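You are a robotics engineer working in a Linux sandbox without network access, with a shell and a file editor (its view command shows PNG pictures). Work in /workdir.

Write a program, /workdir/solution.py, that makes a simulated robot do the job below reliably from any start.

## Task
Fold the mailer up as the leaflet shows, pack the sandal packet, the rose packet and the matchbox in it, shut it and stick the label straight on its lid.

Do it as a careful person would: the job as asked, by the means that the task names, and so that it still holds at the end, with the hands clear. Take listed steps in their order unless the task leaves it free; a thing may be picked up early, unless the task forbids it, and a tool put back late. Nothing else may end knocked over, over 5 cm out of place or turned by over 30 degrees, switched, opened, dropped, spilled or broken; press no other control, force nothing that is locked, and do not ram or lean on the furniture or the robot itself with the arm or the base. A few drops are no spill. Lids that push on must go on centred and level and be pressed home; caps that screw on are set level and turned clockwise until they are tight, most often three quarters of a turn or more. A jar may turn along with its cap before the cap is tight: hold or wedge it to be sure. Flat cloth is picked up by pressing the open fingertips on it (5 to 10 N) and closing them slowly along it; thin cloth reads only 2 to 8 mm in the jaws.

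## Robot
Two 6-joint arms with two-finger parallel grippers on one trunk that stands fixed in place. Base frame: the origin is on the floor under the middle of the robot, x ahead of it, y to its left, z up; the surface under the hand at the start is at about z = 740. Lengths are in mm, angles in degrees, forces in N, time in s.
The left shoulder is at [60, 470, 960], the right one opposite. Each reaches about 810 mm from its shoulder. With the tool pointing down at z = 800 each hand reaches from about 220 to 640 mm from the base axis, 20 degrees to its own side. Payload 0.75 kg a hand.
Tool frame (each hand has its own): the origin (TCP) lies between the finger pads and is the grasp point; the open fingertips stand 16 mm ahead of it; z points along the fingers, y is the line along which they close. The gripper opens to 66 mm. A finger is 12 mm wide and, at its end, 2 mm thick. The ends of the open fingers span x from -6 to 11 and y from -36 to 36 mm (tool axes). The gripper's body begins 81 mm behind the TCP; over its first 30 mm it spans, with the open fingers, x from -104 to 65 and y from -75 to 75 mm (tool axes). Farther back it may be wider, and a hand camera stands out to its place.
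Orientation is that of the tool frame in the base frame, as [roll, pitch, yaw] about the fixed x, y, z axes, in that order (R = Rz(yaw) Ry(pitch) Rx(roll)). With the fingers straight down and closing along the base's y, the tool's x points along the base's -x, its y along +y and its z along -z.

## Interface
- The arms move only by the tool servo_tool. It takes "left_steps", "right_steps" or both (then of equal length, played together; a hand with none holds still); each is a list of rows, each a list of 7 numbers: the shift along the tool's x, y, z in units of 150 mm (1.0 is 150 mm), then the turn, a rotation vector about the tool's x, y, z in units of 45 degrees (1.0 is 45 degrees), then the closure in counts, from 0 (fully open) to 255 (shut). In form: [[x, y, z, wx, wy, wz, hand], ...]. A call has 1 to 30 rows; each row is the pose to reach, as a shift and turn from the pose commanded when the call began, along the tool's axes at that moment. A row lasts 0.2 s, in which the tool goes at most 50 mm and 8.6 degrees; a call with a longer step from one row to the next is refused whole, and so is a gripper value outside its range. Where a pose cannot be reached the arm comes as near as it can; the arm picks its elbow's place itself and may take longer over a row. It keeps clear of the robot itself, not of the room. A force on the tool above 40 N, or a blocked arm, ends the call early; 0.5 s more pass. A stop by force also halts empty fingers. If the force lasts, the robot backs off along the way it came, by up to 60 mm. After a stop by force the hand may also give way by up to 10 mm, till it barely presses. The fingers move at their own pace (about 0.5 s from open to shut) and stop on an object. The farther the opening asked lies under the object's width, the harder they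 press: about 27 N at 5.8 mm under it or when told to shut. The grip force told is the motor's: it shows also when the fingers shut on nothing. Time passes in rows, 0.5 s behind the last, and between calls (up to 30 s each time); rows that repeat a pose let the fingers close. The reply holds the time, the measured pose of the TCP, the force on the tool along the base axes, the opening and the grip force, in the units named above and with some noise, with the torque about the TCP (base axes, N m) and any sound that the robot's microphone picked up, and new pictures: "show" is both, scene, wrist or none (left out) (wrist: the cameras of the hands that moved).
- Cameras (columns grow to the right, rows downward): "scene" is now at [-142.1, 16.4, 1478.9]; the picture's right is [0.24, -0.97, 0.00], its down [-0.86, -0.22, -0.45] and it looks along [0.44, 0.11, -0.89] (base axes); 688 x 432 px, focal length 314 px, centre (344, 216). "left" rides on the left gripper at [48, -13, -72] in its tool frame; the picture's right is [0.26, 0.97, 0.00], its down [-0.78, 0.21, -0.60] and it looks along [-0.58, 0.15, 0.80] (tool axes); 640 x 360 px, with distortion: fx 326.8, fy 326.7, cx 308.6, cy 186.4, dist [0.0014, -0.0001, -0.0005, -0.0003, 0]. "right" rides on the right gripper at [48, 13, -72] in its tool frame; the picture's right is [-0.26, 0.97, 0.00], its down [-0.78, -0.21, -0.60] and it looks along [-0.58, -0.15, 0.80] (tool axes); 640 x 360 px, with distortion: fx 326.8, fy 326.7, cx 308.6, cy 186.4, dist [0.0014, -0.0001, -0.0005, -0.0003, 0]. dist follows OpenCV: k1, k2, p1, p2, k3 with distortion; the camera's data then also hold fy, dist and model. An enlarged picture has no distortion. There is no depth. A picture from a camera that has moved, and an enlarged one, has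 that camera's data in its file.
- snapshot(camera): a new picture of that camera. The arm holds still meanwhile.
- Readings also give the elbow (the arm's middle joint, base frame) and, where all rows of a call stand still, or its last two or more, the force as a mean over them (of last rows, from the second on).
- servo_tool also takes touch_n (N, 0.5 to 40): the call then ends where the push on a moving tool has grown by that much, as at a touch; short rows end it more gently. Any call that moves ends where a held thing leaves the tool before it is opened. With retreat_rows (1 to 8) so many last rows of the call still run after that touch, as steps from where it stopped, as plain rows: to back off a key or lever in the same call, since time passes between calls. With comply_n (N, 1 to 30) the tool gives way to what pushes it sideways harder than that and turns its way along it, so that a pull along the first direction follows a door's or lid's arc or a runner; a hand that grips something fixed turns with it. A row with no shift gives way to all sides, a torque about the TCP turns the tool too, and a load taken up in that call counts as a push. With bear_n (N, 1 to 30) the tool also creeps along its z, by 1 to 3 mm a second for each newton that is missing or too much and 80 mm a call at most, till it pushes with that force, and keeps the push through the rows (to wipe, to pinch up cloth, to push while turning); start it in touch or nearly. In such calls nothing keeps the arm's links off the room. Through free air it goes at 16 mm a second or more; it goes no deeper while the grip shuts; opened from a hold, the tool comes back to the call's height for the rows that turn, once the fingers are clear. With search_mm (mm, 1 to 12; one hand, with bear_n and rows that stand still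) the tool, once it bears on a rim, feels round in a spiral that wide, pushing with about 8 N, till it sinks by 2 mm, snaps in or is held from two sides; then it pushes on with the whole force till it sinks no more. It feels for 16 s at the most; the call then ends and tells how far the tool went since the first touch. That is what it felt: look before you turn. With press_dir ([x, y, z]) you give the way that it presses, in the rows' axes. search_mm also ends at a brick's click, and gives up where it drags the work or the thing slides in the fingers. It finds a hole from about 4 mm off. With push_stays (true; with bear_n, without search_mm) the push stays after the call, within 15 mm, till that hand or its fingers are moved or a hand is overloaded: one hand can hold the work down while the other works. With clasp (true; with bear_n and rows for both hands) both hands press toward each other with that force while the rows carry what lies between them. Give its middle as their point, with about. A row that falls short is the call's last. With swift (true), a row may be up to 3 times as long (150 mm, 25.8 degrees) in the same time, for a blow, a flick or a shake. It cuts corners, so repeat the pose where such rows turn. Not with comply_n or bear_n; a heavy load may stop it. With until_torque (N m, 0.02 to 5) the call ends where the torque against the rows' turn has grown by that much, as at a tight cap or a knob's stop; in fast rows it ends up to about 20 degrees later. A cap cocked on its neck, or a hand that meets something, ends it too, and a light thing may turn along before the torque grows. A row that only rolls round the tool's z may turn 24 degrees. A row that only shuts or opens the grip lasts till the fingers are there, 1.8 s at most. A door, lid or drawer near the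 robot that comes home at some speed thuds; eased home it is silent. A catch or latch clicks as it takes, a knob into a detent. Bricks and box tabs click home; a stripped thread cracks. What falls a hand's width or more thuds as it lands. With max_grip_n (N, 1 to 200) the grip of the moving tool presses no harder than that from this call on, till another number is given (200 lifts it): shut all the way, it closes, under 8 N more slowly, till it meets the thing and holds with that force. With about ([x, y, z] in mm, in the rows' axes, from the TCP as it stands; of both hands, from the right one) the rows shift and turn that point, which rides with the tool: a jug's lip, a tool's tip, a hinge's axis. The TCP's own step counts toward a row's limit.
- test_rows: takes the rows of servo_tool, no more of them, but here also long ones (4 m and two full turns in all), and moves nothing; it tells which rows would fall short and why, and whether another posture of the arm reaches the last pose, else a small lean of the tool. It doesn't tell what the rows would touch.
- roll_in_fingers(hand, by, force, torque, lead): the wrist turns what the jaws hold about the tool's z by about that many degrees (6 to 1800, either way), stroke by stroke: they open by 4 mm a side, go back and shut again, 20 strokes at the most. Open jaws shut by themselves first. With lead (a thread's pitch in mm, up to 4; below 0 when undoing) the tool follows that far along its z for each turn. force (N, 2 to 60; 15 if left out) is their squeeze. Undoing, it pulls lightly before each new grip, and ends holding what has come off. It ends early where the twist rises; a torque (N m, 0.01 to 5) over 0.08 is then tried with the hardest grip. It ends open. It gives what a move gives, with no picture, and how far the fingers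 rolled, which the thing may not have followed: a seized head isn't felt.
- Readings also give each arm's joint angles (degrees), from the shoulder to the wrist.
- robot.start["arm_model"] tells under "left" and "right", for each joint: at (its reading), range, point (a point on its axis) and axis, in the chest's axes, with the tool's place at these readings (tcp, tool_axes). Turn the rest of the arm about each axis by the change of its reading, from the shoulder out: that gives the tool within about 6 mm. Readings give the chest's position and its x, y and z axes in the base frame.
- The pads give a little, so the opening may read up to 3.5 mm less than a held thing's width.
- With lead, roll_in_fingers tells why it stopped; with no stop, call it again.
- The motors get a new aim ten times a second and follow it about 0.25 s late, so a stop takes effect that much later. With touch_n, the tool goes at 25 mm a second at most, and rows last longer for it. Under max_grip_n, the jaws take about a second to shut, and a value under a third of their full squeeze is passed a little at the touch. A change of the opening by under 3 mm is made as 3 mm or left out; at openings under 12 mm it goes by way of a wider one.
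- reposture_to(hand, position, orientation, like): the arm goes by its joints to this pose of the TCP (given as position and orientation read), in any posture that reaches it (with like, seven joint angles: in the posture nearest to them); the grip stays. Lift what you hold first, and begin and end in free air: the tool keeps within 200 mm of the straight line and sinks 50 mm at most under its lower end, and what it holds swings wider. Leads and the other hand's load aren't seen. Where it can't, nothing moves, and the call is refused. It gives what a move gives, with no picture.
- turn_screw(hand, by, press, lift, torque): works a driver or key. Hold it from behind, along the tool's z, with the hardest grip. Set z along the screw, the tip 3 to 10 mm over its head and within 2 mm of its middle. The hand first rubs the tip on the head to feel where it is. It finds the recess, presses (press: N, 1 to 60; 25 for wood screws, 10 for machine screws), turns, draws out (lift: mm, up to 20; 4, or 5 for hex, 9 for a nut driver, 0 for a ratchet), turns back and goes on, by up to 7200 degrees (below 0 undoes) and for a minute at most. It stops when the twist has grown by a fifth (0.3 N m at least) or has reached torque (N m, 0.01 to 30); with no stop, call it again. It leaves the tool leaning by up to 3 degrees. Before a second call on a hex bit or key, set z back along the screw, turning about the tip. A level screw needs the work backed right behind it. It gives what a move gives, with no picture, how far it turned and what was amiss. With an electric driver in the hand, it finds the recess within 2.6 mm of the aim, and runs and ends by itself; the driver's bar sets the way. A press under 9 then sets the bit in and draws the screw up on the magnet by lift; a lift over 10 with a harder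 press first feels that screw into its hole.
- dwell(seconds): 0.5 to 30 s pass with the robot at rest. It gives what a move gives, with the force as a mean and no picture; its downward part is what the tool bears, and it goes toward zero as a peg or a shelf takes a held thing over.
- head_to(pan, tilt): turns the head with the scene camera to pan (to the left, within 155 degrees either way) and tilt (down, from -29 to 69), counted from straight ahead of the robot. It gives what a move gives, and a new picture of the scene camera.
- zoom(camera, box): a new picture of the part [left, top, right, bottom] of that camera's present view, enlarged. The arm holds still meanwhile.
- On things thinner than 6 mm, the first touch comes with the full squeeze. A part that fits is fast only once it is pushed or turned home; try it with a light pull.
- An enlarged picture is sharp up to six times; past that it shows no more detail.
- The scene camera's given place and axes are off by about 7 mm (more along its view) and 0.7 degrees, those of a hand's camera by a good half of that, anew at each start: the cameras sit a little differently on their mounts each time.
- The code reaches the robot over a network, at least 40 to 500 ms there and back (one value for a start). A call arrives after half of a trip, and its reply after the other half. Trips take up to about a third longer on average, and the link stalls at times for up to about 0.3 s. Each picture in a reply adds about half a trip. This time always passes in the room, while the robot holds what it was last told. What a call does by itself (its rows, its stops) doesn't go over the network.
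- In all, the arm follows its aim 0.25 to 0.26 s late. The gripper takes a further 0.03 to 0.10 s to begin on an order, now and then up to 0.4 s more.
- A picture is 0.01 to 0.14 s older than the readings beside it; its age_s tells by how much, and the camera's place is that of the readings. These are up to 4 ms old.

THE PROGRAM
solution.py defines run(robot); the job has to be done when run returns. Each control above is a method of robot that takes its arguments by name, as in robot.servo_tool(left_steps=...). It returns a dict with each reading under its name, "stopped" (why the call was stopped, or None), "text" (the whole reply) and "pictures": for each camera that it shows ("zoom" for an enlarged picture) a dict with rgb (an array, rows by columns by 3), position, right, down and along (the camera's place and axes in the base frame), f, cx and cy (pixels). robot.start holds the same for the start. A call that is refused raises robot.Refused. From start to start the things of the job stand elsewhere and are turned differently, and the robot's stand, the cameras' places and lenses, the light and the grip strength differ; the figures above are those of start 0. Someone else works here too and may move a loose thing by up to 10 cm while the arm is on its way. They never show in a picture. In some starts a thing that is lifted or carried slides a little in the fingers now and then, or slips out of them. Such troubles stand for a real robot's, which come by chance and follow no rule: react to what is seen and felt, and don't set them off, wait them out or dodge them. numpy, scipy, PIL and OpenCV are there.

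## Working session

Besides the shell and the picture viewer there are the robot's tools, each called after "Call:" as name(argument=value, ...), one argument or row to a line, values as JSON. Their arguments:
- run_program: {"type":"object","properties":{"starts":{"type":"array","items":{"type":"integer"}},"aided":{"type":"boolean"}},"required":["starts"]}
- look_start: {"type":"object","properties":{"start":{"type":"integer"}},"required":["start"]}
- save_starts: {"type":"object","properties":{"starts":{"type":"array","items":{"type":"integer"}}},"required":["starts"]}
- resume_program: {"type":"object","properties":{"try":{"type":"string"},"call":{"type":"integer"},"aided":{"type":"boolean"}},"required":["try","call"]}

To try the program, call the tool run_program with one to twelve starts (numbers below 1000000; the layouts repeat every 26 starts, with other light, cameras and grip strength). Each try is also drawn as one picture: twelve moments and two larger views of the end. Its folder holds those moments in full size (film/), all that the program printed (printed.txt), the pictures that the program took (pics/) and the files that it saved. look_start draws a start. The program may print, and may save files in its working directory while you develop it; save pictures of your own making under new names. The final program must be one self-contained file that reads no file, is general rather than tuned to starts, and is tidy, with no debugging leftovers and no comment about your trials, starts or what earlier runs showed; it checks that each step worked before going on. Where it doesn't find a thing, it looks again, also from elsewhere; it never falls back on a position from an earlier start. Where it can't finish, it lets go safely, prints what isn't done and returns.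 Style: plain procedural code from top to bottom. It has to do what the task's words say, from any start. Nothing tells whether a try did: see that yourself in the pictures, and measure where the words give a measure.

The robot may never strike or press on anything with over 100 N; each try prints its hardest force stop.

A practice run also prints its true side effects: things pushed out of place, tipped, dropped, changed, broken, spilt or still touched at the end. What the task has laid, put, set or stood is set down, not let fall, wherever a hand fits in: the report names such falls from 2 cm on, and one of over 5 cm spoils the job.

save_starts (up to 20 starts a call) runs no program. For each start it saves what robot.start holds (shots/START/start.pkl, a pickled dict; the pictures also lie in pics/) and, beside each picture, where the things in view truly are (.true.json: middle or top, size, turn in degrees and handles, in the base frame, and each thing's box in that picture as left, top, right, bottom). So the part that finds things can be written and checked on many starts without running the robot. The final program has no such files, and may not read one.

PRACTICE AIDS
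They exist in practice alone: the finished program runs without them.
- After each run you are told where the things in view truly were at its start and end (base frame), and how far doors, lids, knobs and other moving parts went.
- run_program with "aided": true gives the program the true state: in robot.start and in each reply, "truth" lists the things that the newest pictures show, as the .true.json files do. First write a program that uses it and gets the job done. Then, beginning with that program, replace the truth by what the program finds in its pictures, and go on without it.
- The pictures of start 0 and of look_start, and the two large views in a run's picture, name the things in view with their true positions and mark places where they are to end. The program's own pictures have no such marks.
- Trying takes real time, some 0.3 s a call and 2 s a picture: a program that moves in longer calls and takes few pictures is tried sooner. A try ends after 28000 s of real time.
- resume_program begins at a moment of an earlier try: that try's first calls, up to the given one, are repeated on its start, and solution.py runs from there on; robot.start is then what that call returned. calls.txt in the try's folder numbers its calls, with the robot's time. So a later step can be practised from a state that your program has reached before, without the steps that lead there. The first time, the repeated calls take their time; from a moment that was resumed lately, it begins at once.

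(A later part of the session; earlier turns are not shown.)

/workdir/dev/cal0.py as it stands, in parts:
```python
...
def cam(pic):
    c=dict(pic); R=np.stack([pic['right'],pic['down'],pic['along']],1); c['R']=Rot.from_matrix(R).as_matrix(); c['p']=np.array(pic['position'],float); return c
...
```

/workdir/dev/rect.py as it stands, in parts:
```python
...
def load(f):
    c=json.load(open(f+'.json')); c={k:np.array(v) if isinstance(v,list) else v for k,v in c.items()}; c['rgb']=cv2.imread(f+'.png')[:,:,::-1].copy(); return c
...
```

View /workdir/view/a.png

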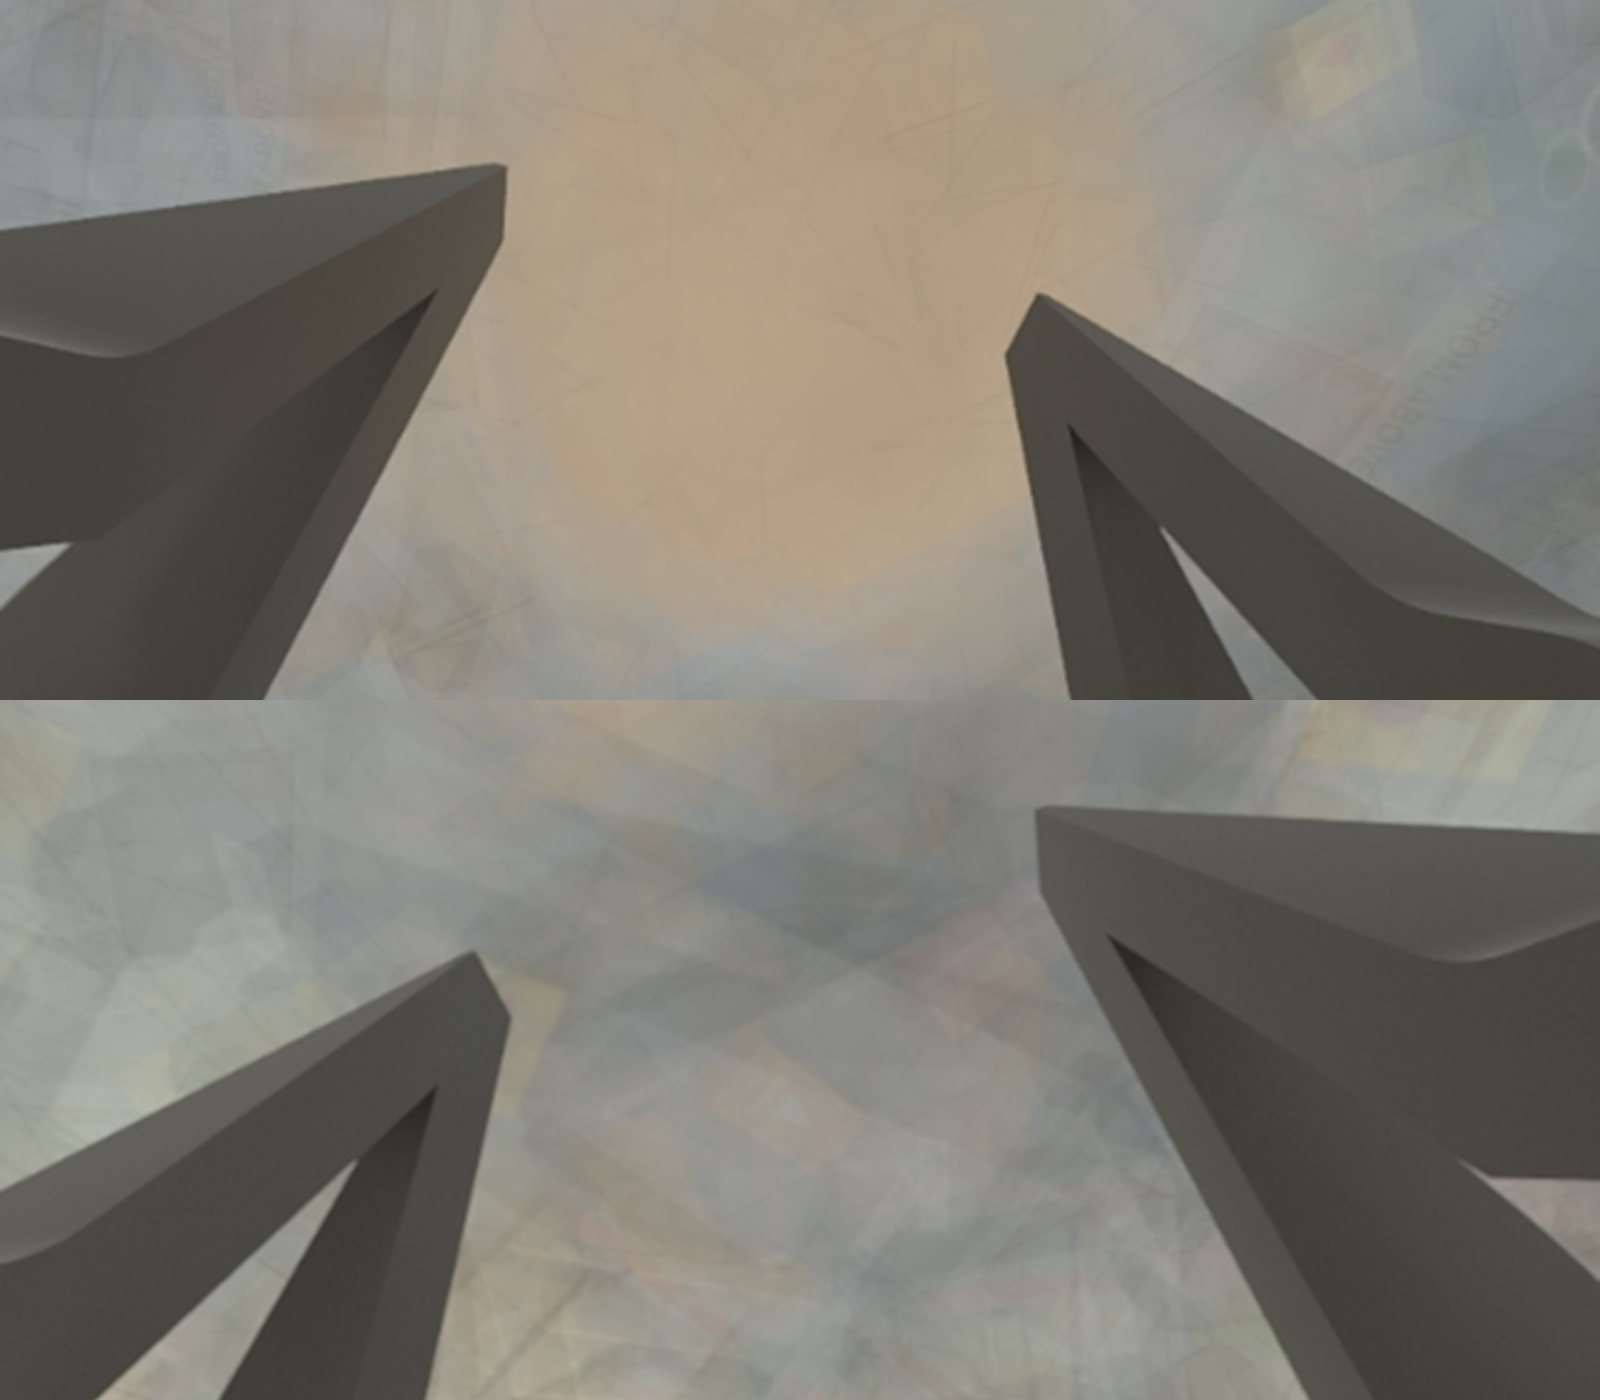

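```bash
cd /workdir && python3 - <<'E'
import pickle,numpy as np,sys
sys.path.insert(0,'dev')
from cal0 import cam
from scipy.spatial.transform import Rotation as Rot
np.set_printoptions(precision=1,suppress=True)
log=pickle.load(open('runs/005_start7/log.pkl','rb'))
r=log[0]
for h,x,pts in (('left',[3.37,.27,-.35,.53,.43,.14],[(-1,507,167),(-1,503,241),(-1,264,699),(-1,160,347),(-1,437,289),(1,1038,293),(1,1006,355),(1,1071,699),(1,1375,585),(1,1069,423)]),
                ('right',[-3.95,1.26,1.2,.31,.28,-.09],[(-1,474,251),(-1,511,318),(-1,425,699),(-1,70,535),(-1,437,384),(1,1035,108),(1,1040,191),(1,1309,699),(1,1410,254),(1,1108,233)])):
    c=cam(r['pictures'][h]); R=Rot.from_euler('xyz',r[h+'_orientation'],degrees=True).as_matrix(); p=np.array(r[h+'_position'])
    cp=R.T@(c['p']-p); cR=R.T@c['R']; print(h,cp,c['f'],c['cx'],c['cy'],np.round(cR.T,4).tolist())
    cp=cp+x[:3]; cR=Rot.from_rotvec(np.radians(x[3:])).as_matrix()@cR
    for s,u,v in pts:
        d=cR@[((u+.5)/2.5-c['cx'])/c['f'],((v+100.5)/2.5-c['cy'])/c['f'],1]
        print('  ',s,[cp+d*(s*Y-cp[1])/d[1] for Y in (33,34,35)])
E
```

```text
left [ 48.8 -13.4 -73. ] 326.8 308.6 186.4 [[0.2547, 0.967, -0.0004], [-0.7763, 0.2042, -0.5964], [-0.5766, 0.1522, 0.8027]]
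   -1 [array([ 10.3, -33. ,  12.5]), array([  8.2, -34. ,  16.8]), array([  6.1, -35. ,  21.1])]
   -1 [array([  0.5, -33. ,  13.2]), array([ -2.1, -34. ,  17.6]), array([ -4.7, -35. ,  21.9])]
   -1 [array([ -3.8, -33. , -43.3]), array([ -6.6, -34. , -41.7]), array([ -9.4, -35. , -40.2])]
   -1 [array([ 26.9, -33. , -45.6]), array([ 25.7, -34. , -44.2]), array([ 24.4, -35. , -42.8])]
   -1 [array([  8.2, -33. , -10.4]), array([  5.9, -34. ,  -7.2]), array([  3.7, -35. ,  -4. ])]
   1 [array([ 8.3, 33. , 16.8]), array([ 7.4, 34. , 18.7]), array([ 6.4, 35. , 20.7])]
   1 [array([-1.6, 33. , 16.6]), array([-2.7, 34. , 18.6]), array([-3.9, 35. , 20.5])]
   1 [array([-10.8,  33. , -28.3]), array([-12.2,  34. , -27.3]), array([-13.6,  35. , -26.4])]
   1 [array([ 22.2,  33. , -40.4]), array([ 21.5,  34. , -39.6]), array([ 20.9,  35. , -38.9])]
   1 [array([ 4., 33., -4.]), array([ 2.9, 34. , -2.5]), array([ 1.9, 35. , -0.9])]
right [ 47.1  11.8 -72.3] 326.8 308.6 186.4 [[-0.2566, 0.9665, 0.0007], [-0.7765, -0.2057, -0.5955], [-0.5754, -0.1534, 0.8033]]
   -1 [array([  7.7, -33. ,  13.8]), array([  6.9, -34. ,  15.6]), array([  6.1, -35. ,  17.5])]
   -1 [array([ -2.1, -33. ,  14. ]), array([ -3.1, -34. ,  15.9]), array([ -4.1, -35. ,  17.7])]
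   -1 [array([-12.4, -33. , -31.4]), array([-13.6, -34. , -30.5]), array([-14.8, -35. , -29.6])]
   -1 [array([ 20.1, -33. , -40.9]), array([ 19.6, -34. , -40.2]), array([ 19.1, -35. , -39.6])]
   -1 [array([  3. , -33. ,  -5.9]), array([  2.1, -34. ,  -4.5]), array([  1.3, -35. ,  -3.1])]
   1 [array([ 5.9, 33. , 19.5]), array([ 4.1, 34. , 24. ]), array([ 2.2, 35. , 28.6])]
   1 [array([-4.6, 33. , 20.1]), array([-7. , 34. , 24.6]), array([-9.4, 35. , 29.2])]
   1 [array([-10. ,  33. , -42.6]), array([-12.6,  34. , -41.2]), array([-15.3,  35. , -39.8])]
   1 [array([ 22. ,  33. , -42.7]), array([ 20.9,  34. , -41.3]), array([ 19.8,  35. , -39.9])]
   1 [array([ 3.1, 33. , -5.4]), array([ 1.1, 34. , -2.1]), array([-0.9, 35. ,  1.2])]
```

```bash
cd /workdir && mkdir -p src
cat > src/10_base.py <<'E'
import cv2
import numpy as np
from scipy.ndimage import map_coordinates
from scipy.optimize import least_squares
from scipy.spatial.transform import Rotation

HANDS = ("left", "right")
SIDE = {"left": 1, "right": -1}
TABLE = 740.0
CARD = 1.5
UP = np.array([0.0, 0.0, 1.0])
OPEN, SHUT = 0, 255
TIP = np.array([2.5, 0.0, 16.0])
UPPER_ARM, UPPER_ARM_LEAN, FOREARM, HAND = 305.9, 11.31, 300.0, 199.7
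JOINT_LOW = np.array([-172, -100, 6, -170, -100, -171])
JOINT_HIGH = np.array([172, 68, 174, 170, 122, 171])
TOOL_IN_ARM = np.array([[0.0, 0, 1], [0, 1, 0], [-1, 0, 0]])

S = {}


class Failed(Exception):
    """A step of the job could not be done."""


# ---------------------------------------------------------------- geometry

def vec(*a):
    return np.array(a, float)


def unit(v):
    return np.asarray(v, float) / np.linalg.norm(v)


def sin(a):
    return np.sin(np.radians(a))


def cos(a):
    return np.cos(np.radians(a))


def atan2(y, x):
    return np.degrees(np.arctan2(y, x))


def wrap(a, period=360):
    return (a + period / 2) % period - period / 2


def rx(a):
    return np.array([[1, 0, 0], [0, cos(a), -sin(a)], [0, sin(a), cos(a)]])


def ry(a):
    return np.array([[cos(a), 0, sin(a)], [0, 1, 0], [-sin(a), 0, cos(a)]])


def rz(a):
    return np.array([[cos(a), -sin(a), 0], [sin(a), cos(a), 0], [0, 0, 1]])


def turn(w):
    return cv2.Rodrigues(np.radians(np.asarray(w, float)))[0]


def turn_of(R):
    return Rotation.from_matrix(R).as_rotvec(degrees=True)


def tool_axes(along, closing):
    """Tool orientation with the fingers along one direction, closing as near as can be along another."""
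    z = unit(along)
    y = unit(closing - z * np.dot(closing, z))
    return np.column_stack([np.cross(y, z), y, z])


# ---------------------------------------------------------------- arm kinematics

def shoulder(hand):
    return vec(60, 470 * SIDE[hand], 960)


def forward(hand, q):
    """TCP pose for the joints: waist, shoulder, elbow, forearm roll, wrist pitch, wrist roll."""
    waist = rz(q[0])
    fore = waist @ ry(q[1] + q[2] - 90)
    R = fore @ rx(q[3]) @ ry(q[4]) @ rx(q[5]) @ TOOL_IN_ARM
    elbow = shoulder(hand) + waist @ ry(q[1] + UPPER_ARM_LEAN) @ UP * UPPER_ARM
    return elbow + fore[:, 0] * FOREARM + R[:, 2] * HAND, R


def inverse(hand, p, R):
    """Joints for a TCP pose, with the elbow up and the wrist bent down."""
    w = p - R[:, 2] * HAND - shoulder(hand)
    d = np.linalg.norm(w)
    at_shoulder = np.degrees(np.arccos(np.clip((UPPER_ARM**2 + d * d - FOREARM**2) / (2 * UPPER_ARM * d), -1, 1)))
    at_elbow = np.degrees(np.arccos(np.clip((UPPER_ARM**2 + FOREARM**2 - d * d) / (2 * UPPER_ARM * FOREARM), -1, 1)))
    q0 = atan2(w[1], w[0])
    q1 = atan2(np.hypot(w[0], w[1]), w[2]) - at_shoulder - UPPER_ARM_LEAN
    q2 = 180 - at_elbow + UPPER_ARM_LEAN
    M = (rz(q0) @ ry(q1 + q2 - 90)).T @ R @ TOOL_IN_ARM.T
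    return vec(q0, q1, q2, atan2(M[1, 0], -M[2, 0]), atan2(np.hypot(M[1, 0], M[2, 0]), M[0, 0]), atan2(M[0, 1], M[0, 2]))


def read_pose(reply, hand):
    angles = reply[hand + "_orientation"]
    return vec(*reply[hand + "_position"]), Rotation.from_euler("xyz", angles, degrees=True).as_matrix()


def read_joints(reply, hand):
    return inverse(hand, *read_pose(reply, hand))


def pose_of(hand):
    """Where the TCP truly is."""
    return forward(hand, read_joints(S["reply"], hand) + S["offset"][hand])


def aim_of(hand):
    """Where the TCP is truly told to be."""
    return forward(hand, S["command"][hand] + S["offset"][hand])


def joints_for(hand, p, R):
    return inverse(hand, p, R) - S["offset"][hand]


def reachable(hand, p, R):
    q = joints_for(hand, p, R)
    return bool(np.all(q > JOINT_LOW) and np.all(q < JOINT_HIGH) and q[2] > 22 and q[4] > 8)


# ---------------------------------------------------------------- moving

def begin(robot):
    S.update(robot=robot, reply=robot.start, offset={h: np.zeros(6) for h in HANDS},
             command={h: read_joints(robot.start, h) for h in HANDS}, grip={h: OPEN for h in HANDS})


def play(rows, show="none", **options):
    """Run rows of (motor joints, closure) for one hand or both. Returns why the robot stopped, or None."""
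    count = max(len(r) for r in rows.values())
    for first in range(0, count, 30):
        steps, last = {}, {}
        for hand, path in rows.items():
            p0, R0 = forward(hand, S["command"][hand])
            steps[hand + "_steps"] = []
            for k in range(first, min(count, first + 30)):
                q, grip = last[hand] = path[min(k, len(path) - 1)]
                p, R = forward(hand, q)
                row = [*(R0.T @ (p - p0) / 150), *(turn_of(R0.T @ R) / 45), grip]
                steps[hand + "_steps"].append([float(x) for x in row])
        reply = S["robot"].servo_tool(show=show if first + 30 >= count else "none", **steps, **options)
        S["reply"] = reply
        why = reply["stopped"] or next((v for k, v in reply.items() if "out of reach" in k), None)
        for hand in rows:
            S["command"][hand] = read_joints(reply, hand) if why else last[hand][0]
            S["grip"][hand] = last[hand][1]
        if why:
            return why
    return None


def rows_through(hand, poses, step=20.0, grip=None, rest=0):
    """Rows that take the TCP along straight lines through true poses."""
    grip = S["grip"][hand] if grip is None else grip
    p0, R0 = aim_of(hand)
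    rows = []
    for p, R in poses:
        w = turn_of(R0.T @ R)
        n = int(max(np.linalg.norm(p - p0) / step, np.linalg.norm(w) / min(7.0, step * 0.7), 0.5) + 0.999)
        for k in range(1, n + 1):
            rows.append((joints_for(hand, p0 + (p - p0) * k / n, R0 @ turn(w * k / n)), grip))
        p0, R0 = p, R
    return rows + rows[-1:] * rest


def rows_swing(hand, p, R, grip=None, rest=0):
    """Rows that take the arm to a true pose by its joints, easing in and out."""
    grip = S["grip"][hand] if grip is None else grip
    q0, q1 = S["command"][hand], joints_for(hand, p, R)
    poses = [forward(hand, q0 + (q1 - q0) * t) for t in np.linspace(0, 1, 11)]
    rate = max(max(np.linalg.norm(b[0] - a[0]) / 44, np.linalg.norm(turn_of(a[1].T @ b[1])) / 7.8)
               for a, b in zip(poses, poses[1:]))
    n = int(rate * 10) + 1
    speeds = np.r_[0.5, np.ones(n - 1), 0.5, 0.2]
    rows = [(q0 + (q1 - q0) * t, grip) for t in np.cumsum(speeds) / speeds.sum()]
    return rows + rows[-1:] * rest


def parked(hand):
    return vec(290, 410 * SIDE[hand], 1040), tool_axes(-UP, vec(0, 1, 0))


# ---------------------------------------------------------------- cameras

def camera_of(picture):
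    axes = np.column_stack([picture["right"], picture["down"], picture["along"]])
    return dict(picture, p=vec(*picture["position"]), R=Rotation.from_matrix(axes).as_matrix())


def project(cam, points):
    d = (points - cam["p"]) @ cam["R"]
    x, y = d[..., 0] / d[..., 2], d[..., 1] / d[..., 2]
    if cam.get("dist") is not None:
        k, r = cam["dist"], x * x + y * y
        s = 1 + k[0] * r + k[1] * r * r
        x, y = (x * s + 2 * k[2] * x * y + k[3] * (r + 2 * x * x), y * s + k[2] * (r + 2 * y * y) + 2 * k[3] * x * y)
    return np.stack([cam["cx"] - 0.5 + cam["f"] * x, cam["cy"] - 0.5 + cam.get("fy", cam["f"]) * y], -1)


def nudged(cam, x):
    return dict(cam, p=cam["p"] + x[:3], R=turn(x[3:]) @ cam["R"])
E
cat > dev/fingfit.py <<'E'
import sys,pickle,numpy as np,cv2
exec(open('src/10_base.py').read())
np.set_printoptions(precision=2,suppress=True,linewidth=150)
# finger model: lines in tool frame for + finger
def model(m):
    a=vec(m[0],33,m[2]); b=vec(m[1],33,m[2]); o=vec(m[0],33+m[3],m[2])
    lo=b+vec(m[4],m[5],-1)*35; hi=o+vec(m[6],m[7],-1)*35
    P=[];T=[]
    for s in (1,-1):
        for u,v,ts in ((a,b,np.linspace(.2,.8,6)),(b,lo,np.linspace(.1,1,10)),(hi,o,np.linspace(0,.9,10))):
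            for t in ts: P.append((u+(v-u)*t)*[1,s,1]); T.append(unit(v-u)*[1,s,1]*s)
    return np.array(P),np.array(T)
m=vec(7.5,-2.5,16,1.2,-.29,.07,.3,.42)
views=[]
for s in range(26):
    r=pickle.load(open(f'shots/{s}/start.pkl','rb'))
    for h in HANDS:
        c=camera_of(r['pictures'][h]); p,R=read_pose(r,h); c['p']=R.T@(c['p']-p); c['R']=R.T@c['R']
        c['g']=np.log(cv2.GaussianBlur(c['rgb'].astype(np.float32).max(2),(0,0),.7)+25); c['op']=r[h+'_opening']; views.append(c)
def geo(c,x,m):
    P,T=model(m); c2=nudged(c,np.r_[x,0,0,0]); u=project(c2,P); t=project(c2,P+T*.1)-u; t/=np.linalg.norm(t,axis=1)[:,None]
    return u,np.c_[-t[:,1],t[:,0]]
def score(c,x,m):
    u,n=geo(c,x,m); g=lambda U:map_coordinates(c['g'],[U[:,1],U[:,0]],order=1,mode='nearest')
    return np.clip(g(u+4*n)-g(u-4*n),-.4,.4).mean()
X=[]
for c in views:
    G=[vec(a,b,z) for a in np.arange(-10,10.1,2) for b in np.arange(-10,10.1,2) for z in (-6,-3,0,3,6)]
    sc=[score(c,x,m) for x in G]; X.append(G[int(np.argmax(sc))])
print(np.max(sc),np.min(sc))
X=np.array(X)
for rg in (10,6,3,3):
    TG=[]
    for c,x in zip(views,X):
        u,n=geo(c,x,m); ss=np.arange(-rg,rg+.01,.25); U=u[:,None]+ss[None,:,None]*n[:,None]
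        g=map_coordinates(np.exp(c['g']),[U[...,1],U[...,0]],order=1,mode='nearest'); d=g[:,4:]-g[:,:-4]
        w=np.clip(d-.7*d.max(1,keepdims=True),0,None)*(abs(np.arange(d.shape[1])[None]-d.argmax(1)[:,None])<6); s=(w*ss[2:-2]).sum(1)/(w.sum(1)+1e-9)
        TG.append((u+s[:,None]*n,n,d.max(1)>6))
    def f(z):
        mm=z[:8]; XX=z[8:].reshape(-1,3); P,T=model(mm)
        o=[((project(nudged(c,np.r_[x,0,0,0]),P)-t)*n).sum(1)*ok for c,x,(t,n,ok) in zip(views,XX,TG)]
        return np.r_[np.concatenate(o),XX.ravel()/4*.3,(mm[2]-16)*3]
    r=least_squares(f,np.r_[m,X.ravel()],loss='cauchy',f_scale=max(.4,rg/6),max_nfev=15)
    m=r.x[:8];X=r.x[8:].reshape(-1,3); e=np.abs(r.fun[:52*52]).reshape(52,52)
    print(np.round(m,3).tolist(),X.mean(0),X.std(0),np.median(e))
print(X[2:4],X[14:16]); print(np.median(e,1))
E
python3 dev/fingfit.py
```

```text
0.23695931 -0.0800711
[8.577, -1.553, 17.175, 1.683, -0.35, 0.095, 0.193, 0.472] [0.65 0.37 0.95] [3.16 2.85 3.45] 0.3316992696823389
[8.402, -1.538, 17.287, 2.094, -0.351, 0.095, 0.198, 0.446] [0.65 0.36 0.92] [3.19 2.82 3.73] 0.22521433762314422
[8.08, -1.786, 16.623, 2.288, -0.353, 0.096, 0.197, 0.446] [0.4  0.36 0.22] [3.19 2.82 3.77] 0.18761070148747894
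[7.561, -2.304, 16.006, 2.292, -0.353, 0.096, 0.198, 0.443] [-0.12  0.36 -0.4 ] [3.19 2.82 3.77] 0.18739389810070145
[[ 2.4   5.8   0.62]
 [-2.03  4.32 -1.04]] [[ 2.74 -0.02  0.32]
 [-2.94  1.76  1.29]]
[0.12 0.11 0.16 0.31 0.18 0.2  0.29 0.26 0.22 0.21 0.29 0.33 0.11 0.34 0.24 0.12 0.1  0.35 0.31 0.14 0.18 0.26 0.25 0.17 0.16 0.11 0.12 0.11 0.16
 0.09 0.14 0.11 0.38 0.29 0.45 0.21 0.2  0.4  0.12 0.46 0.36 0.15 0.16 0.11 0.3  0.1  0.18 0.07 0.21 0.34 0.13 0.11]
```

```bash
cd /workdir && cat > src/20_see.py <<'E'


# ---------------------------------------------------------------- the flat blank
# The mailer's own axes: x to its right, y from the front wall towards the lid, z up; the origin is its floor's middle.

HALF_OUTLINE = [(11.2, -99), (83.3, -99), (83.3, -97.5), (105.5, -96), (130.3, -82), (130.3, -57), (127, -53.3),
                (133.8, -52), (133.8, -49.4), (184.9, -46.3), (184.9, -9.5), (187.8, -9), (187.8, 9), (184.9, 9.5),
                (184.9, 46.3), (133.8, 49.4), (133.8, 52), (127, 53.3), (130.3, 57), (130.3, 82), (105.5, 96),
                (83.3, 97.5), (80.3, 98.9), (90.7, 102.9), (100.8, 112.3), (109.5, 125.6), (117.5, 143), (117.5, 180.5),
                (78, 194), (78, 198), (73, 198), (73, 223), (71.6, 232.4), (65.3, 239.3), (55, 241.3)]
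OUTLINE = np.array(HALF_OUTLINE + [(-x, y) for x, y in HALF_OUTLINE[::-1]] + [(-9, -92), (-4, -88.5), (4, -88.5), (9, -92)])


def edge_samples(polygon, step=4.0, shortest=9.0):
    """Points along an anticlockwise polygon, and the outward normals there."""
    points, normals = [], []
    for a, b in zip(polygon, np.roll(polygon, -1, 0)):
        length = np.linalg.norm(b - a)
        if length >= shortest:
            d = (b - a) / length
            for t in np.linspace(3, length - 3, max(2, int(length / step))):
                points.append([*(a + d * t), 0])
                normals.append([d[1], -d[0], 0])
    return np.array(points), np.array(normals)


def place(pose, points):
    """Points in the axes of a thing at pose (x, y, yaw), in the base frame; z counts from the table."""
    return np.asarray(points, float) @ rz(pose[2]).T + vec(pose[0], pose[1], TABLE)


def warmth(rgb):
    """Red less blue, and that as a share of the brightness: high on card, below zero on the table."""
    im = cv2.GaussianBlur(rgb.astype(np.float32), (0, 0), 0.7)
    red = im[..., 0] - im[..., 2]
    return red, red / (im.sum(2) + 20)


def sample(image, uv):
    return map_coordinates(image, [uv[..., 1], uv[..., 0]], order=1, cval=np.nan)


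def from_above(cam, x_range, y_range, pitch, height):
    """The picture laid on a level plane: rows run along the base's y, columns along its x."""
    x, y = np.meshgrid(np.arange(*x_range, pitch), np.arange(*y_range, pitch))
    uv = project(cam, np.stack([x, y, x * 0 + height], -1)).astype(np.float32)
    return cv2.remap(cam["rgb"], uv[..., 0], uv[..., 1], cv2.INTER_LINEAR)


def search_blank(cam):
    """Rough pose of the flat blank, and how well the picture bears it out (0 to 1)."""
    pitch, x0, y0, size = 4.0, 60, -460, 66
    share = warmth(from_above(cam, (x0, 800), (y0, 560), pitch, TABLE + CARD))[1]
    votes = ((share > 0.09) & (share < 0.36)).astype(np.float32) - (share < -0.02)
    best = (-1, None)
    for yaw in range(-180, 180, 3):
        shape = np.zeros((2 * size + 1, 2 * size + 1), np.uint8)
        corners = OUTLINE @ rz(yaw)[:2, :2].T / pitch + size
        cv2.fillPoly(shape, [np.round(corners * 16).astype(np.int32)], 1, shift=4)
        band = cv2.dilate(shape, np.ones((9, 9), np.uint8)) - shape
        kernel = (shape / shape.sum() - band / band.sum()).astype(np.float32) / 2
        _, score, _, (u, v) = cv2.minMaxLoc(cv2.filter2D(votes, -1, kernel, borderType=cv2.BORDER_CONSTANT))
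        if score > best[0]:
            best = (score, vec(x0 + u * pitch, y0 + v * pitch, yaw))
    return best[1], best[0]


def picture_normals(cam, points, along, outward):
    """Pixels of points on edges, and the edges' outward normals in the picture."""
    uv = project(cam, points)
    t = project(cam, points + along * 0.1) - uv
    n = np.column_stack([t[:, 1], -t[:, 0]]) / np.linalg.norm(t, axis=1)[:, None]
    return uv, n * np.sign(((project(cam, points + outward * 0.1) - uv) * n).sum(1))[:, None]


def strongest(steps, offsets):
    """For each row of edge strengths, the offset of its peak and the peak's height."""
    top = steps.max(1, keepdims=True)
    near = abs(np.arange(steps.shape[1])[None] - steps.argmax(1)[:, None]) < 5
    weight = np.clip(steps - 0.6 * top, 0, None) * near
    return (weight * offsets).sum(1) / (weight.sum(1) + 1e-9), top[:, 0]


def card_edges(images, uv, normals, reach):
    """Where card gives way to table along each normal, within reach pixels."""
    offsets = np.arange(-reach - 3, reach + 3.01, 0.5)
    line = uv[:, None] + offsets[None, :, None] * normals[:, None]
    red, share = sample(images[0], line), sample(images[1], line)
    crossing = (share[:, :-12] > 0.06) & (share[:, 12:] < -0.02)
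    shift, strength = strongest(np.nan_to_num(np.where(crossing, red[:, 4:-8] - red[:, 8:-4], 0)), offsets[6:-6])
    return uv + shift[:, None] * normals, strength > 5


def fit_to_blank(cam, pose, reaches=(30, 16, 8, 4, 3)):
    """The camera, moved till the flat blank at pose fits its picture; None if it does not fit."""
    images = warmth(cam["rgb"])
    local, outward = edge_samples(OUTLINE)
    outward = outward @ rz(pose[2]).T
    for reach in reaches:
        points = place(pose, local)
        points[:, 2] += np.where(((cam["p"] - points) * outward).sum(1) > 0, 0.4, CARD)
        uv, normals = picture_normals(cam, points, np.cross(outward, UP), outward)
        found, ok = card_edges(images, uv, normals, reach)
        if ok.sum() < 60:
            return None

        def misfit(x):
            return np.r_[((project(nudged(cam, x), points[ok]) - found[ok]) * normals[ok]).sum(1), x * 0.02]

        fit = least_squares(misfit, np.zeros(6), loss="cauchy", f_scale=max(0.5, reach / 6))
        cam = nudged(cam, fit.x)
    return dict(cam, support=int(ok.sum())) if np.median(abs(fit.fun)) < 0.45 and ok.sum() > 80 else None


def zoom_on(points, margin=12):
    """An enlarged scene picture that holds all the points, with the scene camera's corrected pose."""
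    wide = S["scene"]
    height, width = wide["rgb"].shape[:2]
    uv = project(wide, np.asarray(points))
    low, high = uv.min(0) - margin, uv.max(0) + margin
    half = np.minimum(max((high[0] - low[0]) / width, (high[1] - low[1]) / height, 1 / 6), 1) * vec(width, height) / 2
    middle = np.clip((low + high) / 2, half, vec(width, height) - half)
    box = [int(round(x)) for x in (*(middle - half), *(middle + half))]
    return dict(camera_of(S["robot"].zoom(camera="scene", box=box)["pictures"]["zoom"]), p=wide["p"], R=wide["R"])


def blank_pose_seen(cam, pose):
    """The flat blank's pose near a rough one, with the camera's pose taken as right; None if it does not fit."""
    fitted = fit_to_blank(cam, pose)
    if fitted is None:
        return None
    corners = place(pose, np.c_[OUTLINE, np.full(len(OUTLINE), CARD)])
    uv = project(fitted, corners)
    fit = least_squares(lambda x: (project(cam, place(x, np.c_[OUTLINE, np.full(len(OUTLINE), CARD)])) - uv).ravel(), pose)
    return fit.x


# ---------------------------------------------------------------- calibration

def finger_edges(opening):
    """Points on the fingers' outlines as a hand camera sees them (tool axes), with directions along and outward."""
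    near, far = vec(7.6, opening / 2, 16), vec(-2.3, opening / 2, 16)
    back = near + vec(0, 2.3, 0)
    lines = [(near, far, vec(0, -0.5, 1), np.linspace(0.2, 0.8, 6)),
             (far, far + vec(-0.353, 0.096, -1) * 35, vec(-1, -1, 0), np.linspace(0.1, 1, 10)),
             (back, back + vec(0.198, 0.443, -1) * 35, vec(1, 1, 0), np.linspace(0.1, 1, 10))]
    rows = [np.array([a + (b - a) * t, unit(b - a), out]) * vec(1, side, 1)
            for side in (1, -1) for a, b, out, ts in lines for t in ts]
    return np.array(rows).transpose(1, 0, 2)


def find_fingers(mounted, pictures, opening):
    """The fingers' outline in the pictures of a hand camera whose pose is given in the tool's axes."""
    points, along, outward = finger_edges(opening)
    bright = cv2.GaussianBlur(np.mean([rgb.max(2) for rgb in pictures], 0).astype(np.float32), (0, 0), 0.7)
    level = np.log(bright + 25)

    def contrast(shift):
        uv, n = picture_normals(nudged(mounted, np.r_[shift, 0, 0, 0]), points, along, outward)
        return np.nanmean(np.clip(sample(level, uv + 4 * n) - sample(level, uv - 4 * n), -0.4, 0.4))

    grid = np.arange(-12, 12.1, 2)
    shift = max((vec(x, y, z) for x in grid for y in grid for z in (-9, -6, -3, 0, 3, 6, 9)), key=contrast)
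    for reach in (10, 6, 3):
        uv, n = picture_normals(nudged(mounted, np.r_[shift, 0, 0, 0]), points, along, outward)
        offsets = np.arange(-reach - 1, reach + 1.01, 0.5)
        line = np.nan_to_num(sample(bright, uv[:, None] + offsets[None, :, None] * n[:, None]))
        found = uv + strongest(line[:, 2:] - line[:, :-2], offsets[1:-1])[0][:, None] * n
        shift = least_squares(lambda x: ((project(nudged(mounted, np.r_[x, 0, 0, 0]), points) - found) * n).sum(1),
                              shift, loss="cauchy", f_scale=reach / 6).x
    return points, found, n


def viewing_poses(hand, target):
    """Poses from which a hand's camera sees the target, with the wrist bent and rolled in many ways."""
    side = SIDE[hand]
    out = unit((target - shoulder(hand)) * vec(1, 1, 0))
    across = np.cross(UP, out) * side
    poses = []
    for lean, sideways, roll in ((5, 0, -40), (25, 20, -110), (15, -28, 30), (35, -10, 100), (45, 10, 150), (0, 15, 60)):
        along = unit(-UP + out * np.tan(np.radians(lean)) + across * np.tan(np.radians(sideways)))
        R = tool_axes(along, across * side) @ rz(-roll * side)
        look = R @ vec(-0.58, 0.15 * side, 0.80)
        p = target - unit(look - UP * 0.35) * 290 - R @ vec(48, -13 * side, -72)
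        p = np.clip(p, vec(270, -200, 890), vec(500, 250, 1000))
        for _ in range(30):
            if reachable(hand, p, R) and joints_for(hand, p, R)[2] > 40:
                poses.append((p, R))
                break
            p = p - out * 10
    return poses


def survey(hand, blank):
    """Look at the flat blank from several poses; each view tells where the hand's camera truly was."""
    views, pictures = [], []
    for p, R in viewing_poses(hand, place(blank, (0, 50, 0))):
        if play({hand: rows_swing(hand, p, R, OPEN, rest=3)}, show="wrist"):
            continue
        reply = S["reply"]
        told = camera_of(reply["pictures"][hand])
        tcp, axes = read_pose(reply, hand)
        mounted = dict(told, p=axes.T @ (told["p"] - tcp), R=axes.T @ told["R"])
        pictures.append(told["rgb"])
        for twist in (0, -4, 4):
            fitted = fit_to_blank(nudged(told, np.r_[0, 0, 0, axes[:, 2] * twist]), blank)
            if fitted is not None:
                views.append((read_joints(reply, hand), fitted))
                break
    play({hand: rows_swing(hand, *parked(hand))})
    if len(views) < 4:
        return None
    return dict(views=views, mounted=mounted, fingers=find_fingers(mounted, pictures, reply[hand + "_opening"]))


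def solve_calibration(surveys, blank):
    """Joint offsets and camera mounts of both arms, and the blank's true pose, that explain all the views."""
    spread = np.r_[np.tile([1.5, 0.4, 0.4, 3, 2, 5, 4, 4, 4, 0.4, 0.4, 0.4], 2), 15, 15, 2]

    def misfit(x):
        errors = [x / spread * 0.6]
        shift = rz(x[26])
        for k, hand in enumerate(HANDS):
            own = x[12 * k:12 * k + 12]
            mounted = nudged(surveys[hand]["mounted"], own[6:])
            for q, seen in surveys[hand]["views"]:
                p, R = forward(hand, q + own[:6])
                axes = shift @ seen["R"] @ mounted["R"].T
                centre = shift @ (seen["p"] - place(blank, (0, 0, 0))) + place(blank, (0, 0, 0)) + vec(x[24], x[25], 0)
                errors.append(np.r_[centre - axes @ mounted["p"] - p, turn_of(axes @ R.T) * 4])
            points, found, normals = surveys[hand]["fingers"]
            errors.append(((project(mounted, points) - found) * normals).sum(1))
        return np.concatenate(errors)

    fit = least_squares(misfit, np.zeros(27))
    fit = least_squares(misfit, fit.x, loss="soft_l1", f_scale=0.7)
    for k, hand in enumerate(HANDS):
        S["offset"][hand] = fit.x[12 * k:12 * k + 6]
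        S["mount"][hand] = nudged(surveys[hand]["mounted"], fit.x[12 * k + 6:12 * k + 12])
    return blank + fit.x[24:], float(np.sqrt(np.mean(fit.fun**2)))


def find_blank():
    """Find the flat blank in the scene picture."""
    for _ in range(3):
        cam = zoom_on([(x, y, TABLE) for x in (200, 680) for y in (-300, 400)], margin=0)
        rough, score = search_blank(cam)
        if score > 0.45:
            cam = zoom_on(place(rough, np.c_[OUTLINE, OUTLINE[:, 0] * 0]))
            pose = blank_pose_seen(cam, rough)
            if pose is not None:
                return pose, cam
    raise Failed("the flat mailer was not found")


def calibrate():
    """Use the flat blank as a target to learn where the fingers and the cameras truly are."""
    play({hand: rows_swing(hand, *parked(hand), OPEN) for hand in HANDS})
    S["scene"] = camera_of(S["robot"].head_to(pan=2, tilt=50)["pictures"]["scene"])
    S["mount"] = {}
    blank, cam = find_blank()
    for _ in range(4):
        surveys = {hand: survey(hand, blank) for hand in HANDS}
        before, (blank, cam) = blank, find_blank()
        if None in surveys.values() or np.abs(wrap(blank - before)).max() > 1.0:
            continue
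        true_blank, error = solve_calibration(surveys, blank)
        fitted = fit_to_blank(cam, true_blank, (60, 30, 16, 8, 4, 3))
        note("calibrated", [len(s["views"]) for s in surveys.values()], error, true_blank, S["offset"])
        if error < 1.2 and fitted is not None:
            S["scene"].update(p=fitted["p"], R=fitted["R"])
            S["box"] = true_blank
            return
    raise Failed("the arms could not be calibrated on the blank")
E
cat > dev/harness.py <<'E'


# ================= dev harness
import pickle, os, copy, time, traceback
np.set_printoptions(precision=1, suppress=True, linewidth=200)
LOG = []
def note(*a):
    with open('notes.txt', 'a') as f:
        print('[%d]' % S.get('calls', 0), *[round(float(x), 2) if isinstance(x, (float, np.floating)) else x for x in a], file=f)
SHORT = {'front wall':'F','back wall':'B','left front ear':'eLF','right front ear':'eRF','left back ear':'eLB','right back ear':'eRB','left outer wall':'oL','right outer wall':'oR','left wall top':'tL','right wall top':'tR','left inner wall':'iL','right inner wall':'iR','lid':'lid','tuck flap':'tuck','left lid wing':'wL','right lid wing':'wR'}
def truth(r=None):
    r = r or S.get('last') or S['reply']
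    return {t['name']: t for t in r.get('truth', [])}
def angles(r=None):
    T = truth(r); m = T.get('mailer')
    return (('%s y%d t%d ' % ([int(x) for x in m['centre']], m['yaw'], m['tilt'])) if m else '') + ' '.join('%s=%d' % (v, round(T['mailer ' + k]['now'])) for k, v in SHORT.items() if 'mailer ' + k in T)
class Spy:
    def __init__(s, robot): s.r = robot; s.start = robot.start; s.Refused = robot.Refused
    def __getattr__(s, name):
        f = getattr(s.r, name)
        def g(**k):
            try: r = f(**k)
            finally: S['calls'] = S.get('calls', 0) + 1
            S['last'] = r
            LOG.append(dict(n=S['calls'], name=name, args=k, stage=S.get('stage'), reply={a: b for a, b in r.items() if a != 'pictures'}, command=copy.deepcopy(S.get('command'))))
            if name == 'servo_tool':
                why = r['stopped'] or next((v for a, v in r.items() if 'out of reach' in a), None)
                if why and 'touch' not in why[:90]: note('  !!', why[:200])
                for a in r:
                    if 'sound' in a or 'heard' in a: note('  sound', a, r[a])
            return r
        return g
def checkpoint(name):
    S['stage'] = name
    note('== checkpoint', name, angles())
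    pickle.dump({k: v for k, v in S.items() if k not in ('robot', 'last')}, open('ck_%d.pkl' % S['calls'], 'wb'))
def state(hand):
    p, R = pose_of(hand); a, _ = aim_of(hand)
    tip = p + R @ TIP; b = S['box']
    return '%s tip %s lag %s F %s o%.1f' % (hand[0], rz(b[2]).T @ (tip - place(b, (0, 0, 0))), rz(b[2]).T @ (a - p), rz(b[2]).T @ vec(*S['reply'][hand + '_wrist_force']), S['reply'][hand + '_opening'])
def shot(tag='', wide=1.0):
    c = zoom_on(place(S['box'], [(x * wide, y * wide, z) for x in (-150, 150) for y in (-100, 130) for z in (0, 110)]))
    note('shot', tag, angles())
    return c
def run(robot):
    spy = Spy(robot)
    try:
        if RESUME:
            S.update(pickle.load(open(RESUME, 'rb'))); S['robot'] = spy; S['reply'] = robot.start if 'left_position' in robot.start else S['reply']
        else:
            begin(spy); S['calls'] = 0
        experiment()
    except Failed as e:
        note('FAILED', e); print('FAILED', e)
    except Exception:
        note(traceback.format_exc()); print(traceback.format_exc()[-600:])
    finally:
        pickle.dump(dict(log=LOG, S={k: v for k, v in S.items() if k not in ('robot', 'last')}), open('log.pkl', 'wb'))
E
cat > dev/build.py <<'E'
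import sys,glob,os
# build.py exp.py [run call]
src=''.join(open(f).read() for f in sorted(glob.glob('/workdir/src/*.py')))
res=None
if len(sys.argv)>2:
    res=f'/workdir/runs/{sys.argv[2]}/ck_{sys.argv[3]}.pkl'; assert os.path.exists(res),res
open('/workdir/solution.py','w').write(src+open('/workdir/dev/harness.py').read()+f'\nRESUME={res!r}\n'+open(sys.argv[1]).read())
compile(open('/workdir/solution.py').read(),'s','exec')
E
cat > dev/e1.py <<'E'
def experiment():
    t=time.process_time()
    calibrate()
    note('cpu',time.process_time()-t)
    checkpoint('cal')
    b=S['box']
    # stiffness and friction: press on the floor with shut fingers
    for h in HANDS:
        out=unit((place(b,(0,0,0))-shoulder(h))*vec(1,1,0))
        R=tool_axes(-UP+out*.5,np.cross(UP,out))
        P=lambda x,y,z:(place(b,(x,y,z))-R@TIP,R)
        play({h:rows_swing(h,*P(0,0,100),SHUT)})
        play({h:rows_through(h,[P(0,0,20)],rest=2)}); note(state(h))
        for x,y,z in [(2,0,20),(4,0,20),(6,0,20),(8,0,20),(6,0,20),(4,0,20),(2,0,20),(0,0,20),(0,2,20),(0,4,20),(0,6,20),(0,4,20),(0,2,20),(0,0,20),(0,0,20),(0,0,10),(0,0,6),(0,0,4),(0,0,2),(0,0,0),(0,0,-2),(0,0,-4),(0,0,-7),(0,0,-10),(0,0,-14),(0,0,-7),(0,0,-3),(0,0,0),(0,0,3),(0,0,6),(0,0,10)]:
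            play({h:rows_through(h,[P(x,y,z)],rest=2)}); note((x,y,z),state(h))
        play({h:rows_through(h,[P(0,0,100)])})
        play({h:rows_swing(h,*parked(h))})
    shot()
E
python3 dev/build.py dev/e1.py
```

```text
(no output)
```

Call:
run_program(
  starts=[7],
  aided=true,
)

```text
start 7: the program ran to its end; ended at 187 s after 95 calls; force stops 0; side effects: none; picture: runs/006_start7/film.png
truly, at the start (base frame, mm): mailer middle [372.0, 41.0, 741.0], turned -100.0 degrees; sandal packet middle [483.0, -224.0, 751.0], turned -105.0 degrees; mailer inside top [376.0, 40.0, 742.0], turned -100.0 degrees; rose packet middle [542.0, -129.0, 751.0], turned 152.0 degrees; matchbox middle [354.0, -236.0, 748.0], turned 0.0 degrees; label middle [436.0, 347.0, 815.0], turned -108.0 degrees; mailer left front ear middle [317.0, 157.0, 741.0], turned to -0.0 degrees (shut 90.0, open 0.0); mailer left outer wall middle [391.0, 149.0, 741.0], turned to -0.0 degrees (shut 90.0, open 0.0); mailer front wall middle [299.0, 53.0, 741.0], turned to 0.0 degrees (shut 90.0, open 0.0); mailer left wall top middle [395.0, 175.0, 741.0], turned to -0.0 degrees (shut 90.0, open 0.0); mailer left inner wall middle [399.0, 201.0, 741.0], turned to 0.0 degrees (shut 90.0, open 0.0); mailer right inner wall middle [345.0, -119.0, 741.0], turned to 0.0 degrees (shut 90.0, open 0.0); mailer left back ear middle [462.0, 133.0, 741.0], turned to 0.0 degrees (shut 90.0, open 0.0); mailer right wall top middle [350.0, -93.0, 741.0], turned to -0.0 degrees (shut 90.0, open 0.0); mailer back wall middle [446.0, 28.0, 741.0], turned to -0.0 degrees (shut 90.0, open 0.0); mailer right outer wall middle [354.0, -67.0, 741.0], turned to -0.0 degrees (shut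 90.0, open 0.0)
truly, at the end (base frame, mm): mailer middle [374.0, 41.0, 741.0], turned -100.0 degrees; sandal packet middle [483.0, -224.0, 751.0], turned -105.0 degrees; mailer inside top [378.0, 40.0, 742.0], turned -100.0 degrees; rose packet middle [544.0, -131.0, 751.0], turned 149.0 degrees; matchbox middle [354.0, -236.0, 748.0], turned 0.0 degrees; label middle [436.0, 347.0, 815.0], turned -108.0 degrees; purple pot middle [280.0, -386.0, 762.0], turned -90.0 degrees; red pot middle [280.0, -462.0, 762.0], turned -90.0 degrees; green pot middle [280.0, -310.0, 762.0], turned -90.0 degrees; yellow pot middle [280.0, -538.0, 762.0], turned -90.0 degrees; short divider middle [465.0, -381.0, 761.0], turned 0.0 degrees; short divider middle [465.0, -345.0, 761.0], turned 0.0 degrees; label feeder middle [477.0, 333.0, 777.0], turned -108.0 degrees; long divider middle [465.0, -309.0, 761.0], turned 0.0 degrees; gift box middle [465.0, -540.0, 777.0], turned -90.0 degrees; brass burner middle [345.0, -660.0, 768.0], turned -90.0 degrees
truly, parts that move: mailer left front ear turns from 90 (shut) to 0 (open) degrees: -0 at the start, -0 to -0 on the way, 0 at the end; mailer left outer wall turns from 90 (shut) to 0 (open) degrees: -0 at the start, -0 to -0 on the way, 0 at the end; mailer front wall turns from 90 (shut) to 0 (open) degrees: 0 at the start, 0 to 0 on the way, 0 at the end; mailer left wall top turns from 90 (shut) to 0 (open) degrees: -0 at the start, -0 to -0 on the way, -0 at the end; mailer left inner wall turns from 90 (shut) to 0 (open) degrees: 0 at the start, 0 to 0 on the way, 0 at the end; mailer right inner wall turns from 90 (shut) to 0 (open) degrees: 0 at the start, 0 to 0 on the way, 0 at the end; mailer left back ear turns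 from 90 (shut) to 0 (open) degrees: 0 at the start, 0 to 0 on the way, 0 at the end; mailer right wall top turns from 90 (shut) to 0 (open) degrees: -0 at the start, -0 to -0 on the way, -0 at the end
```

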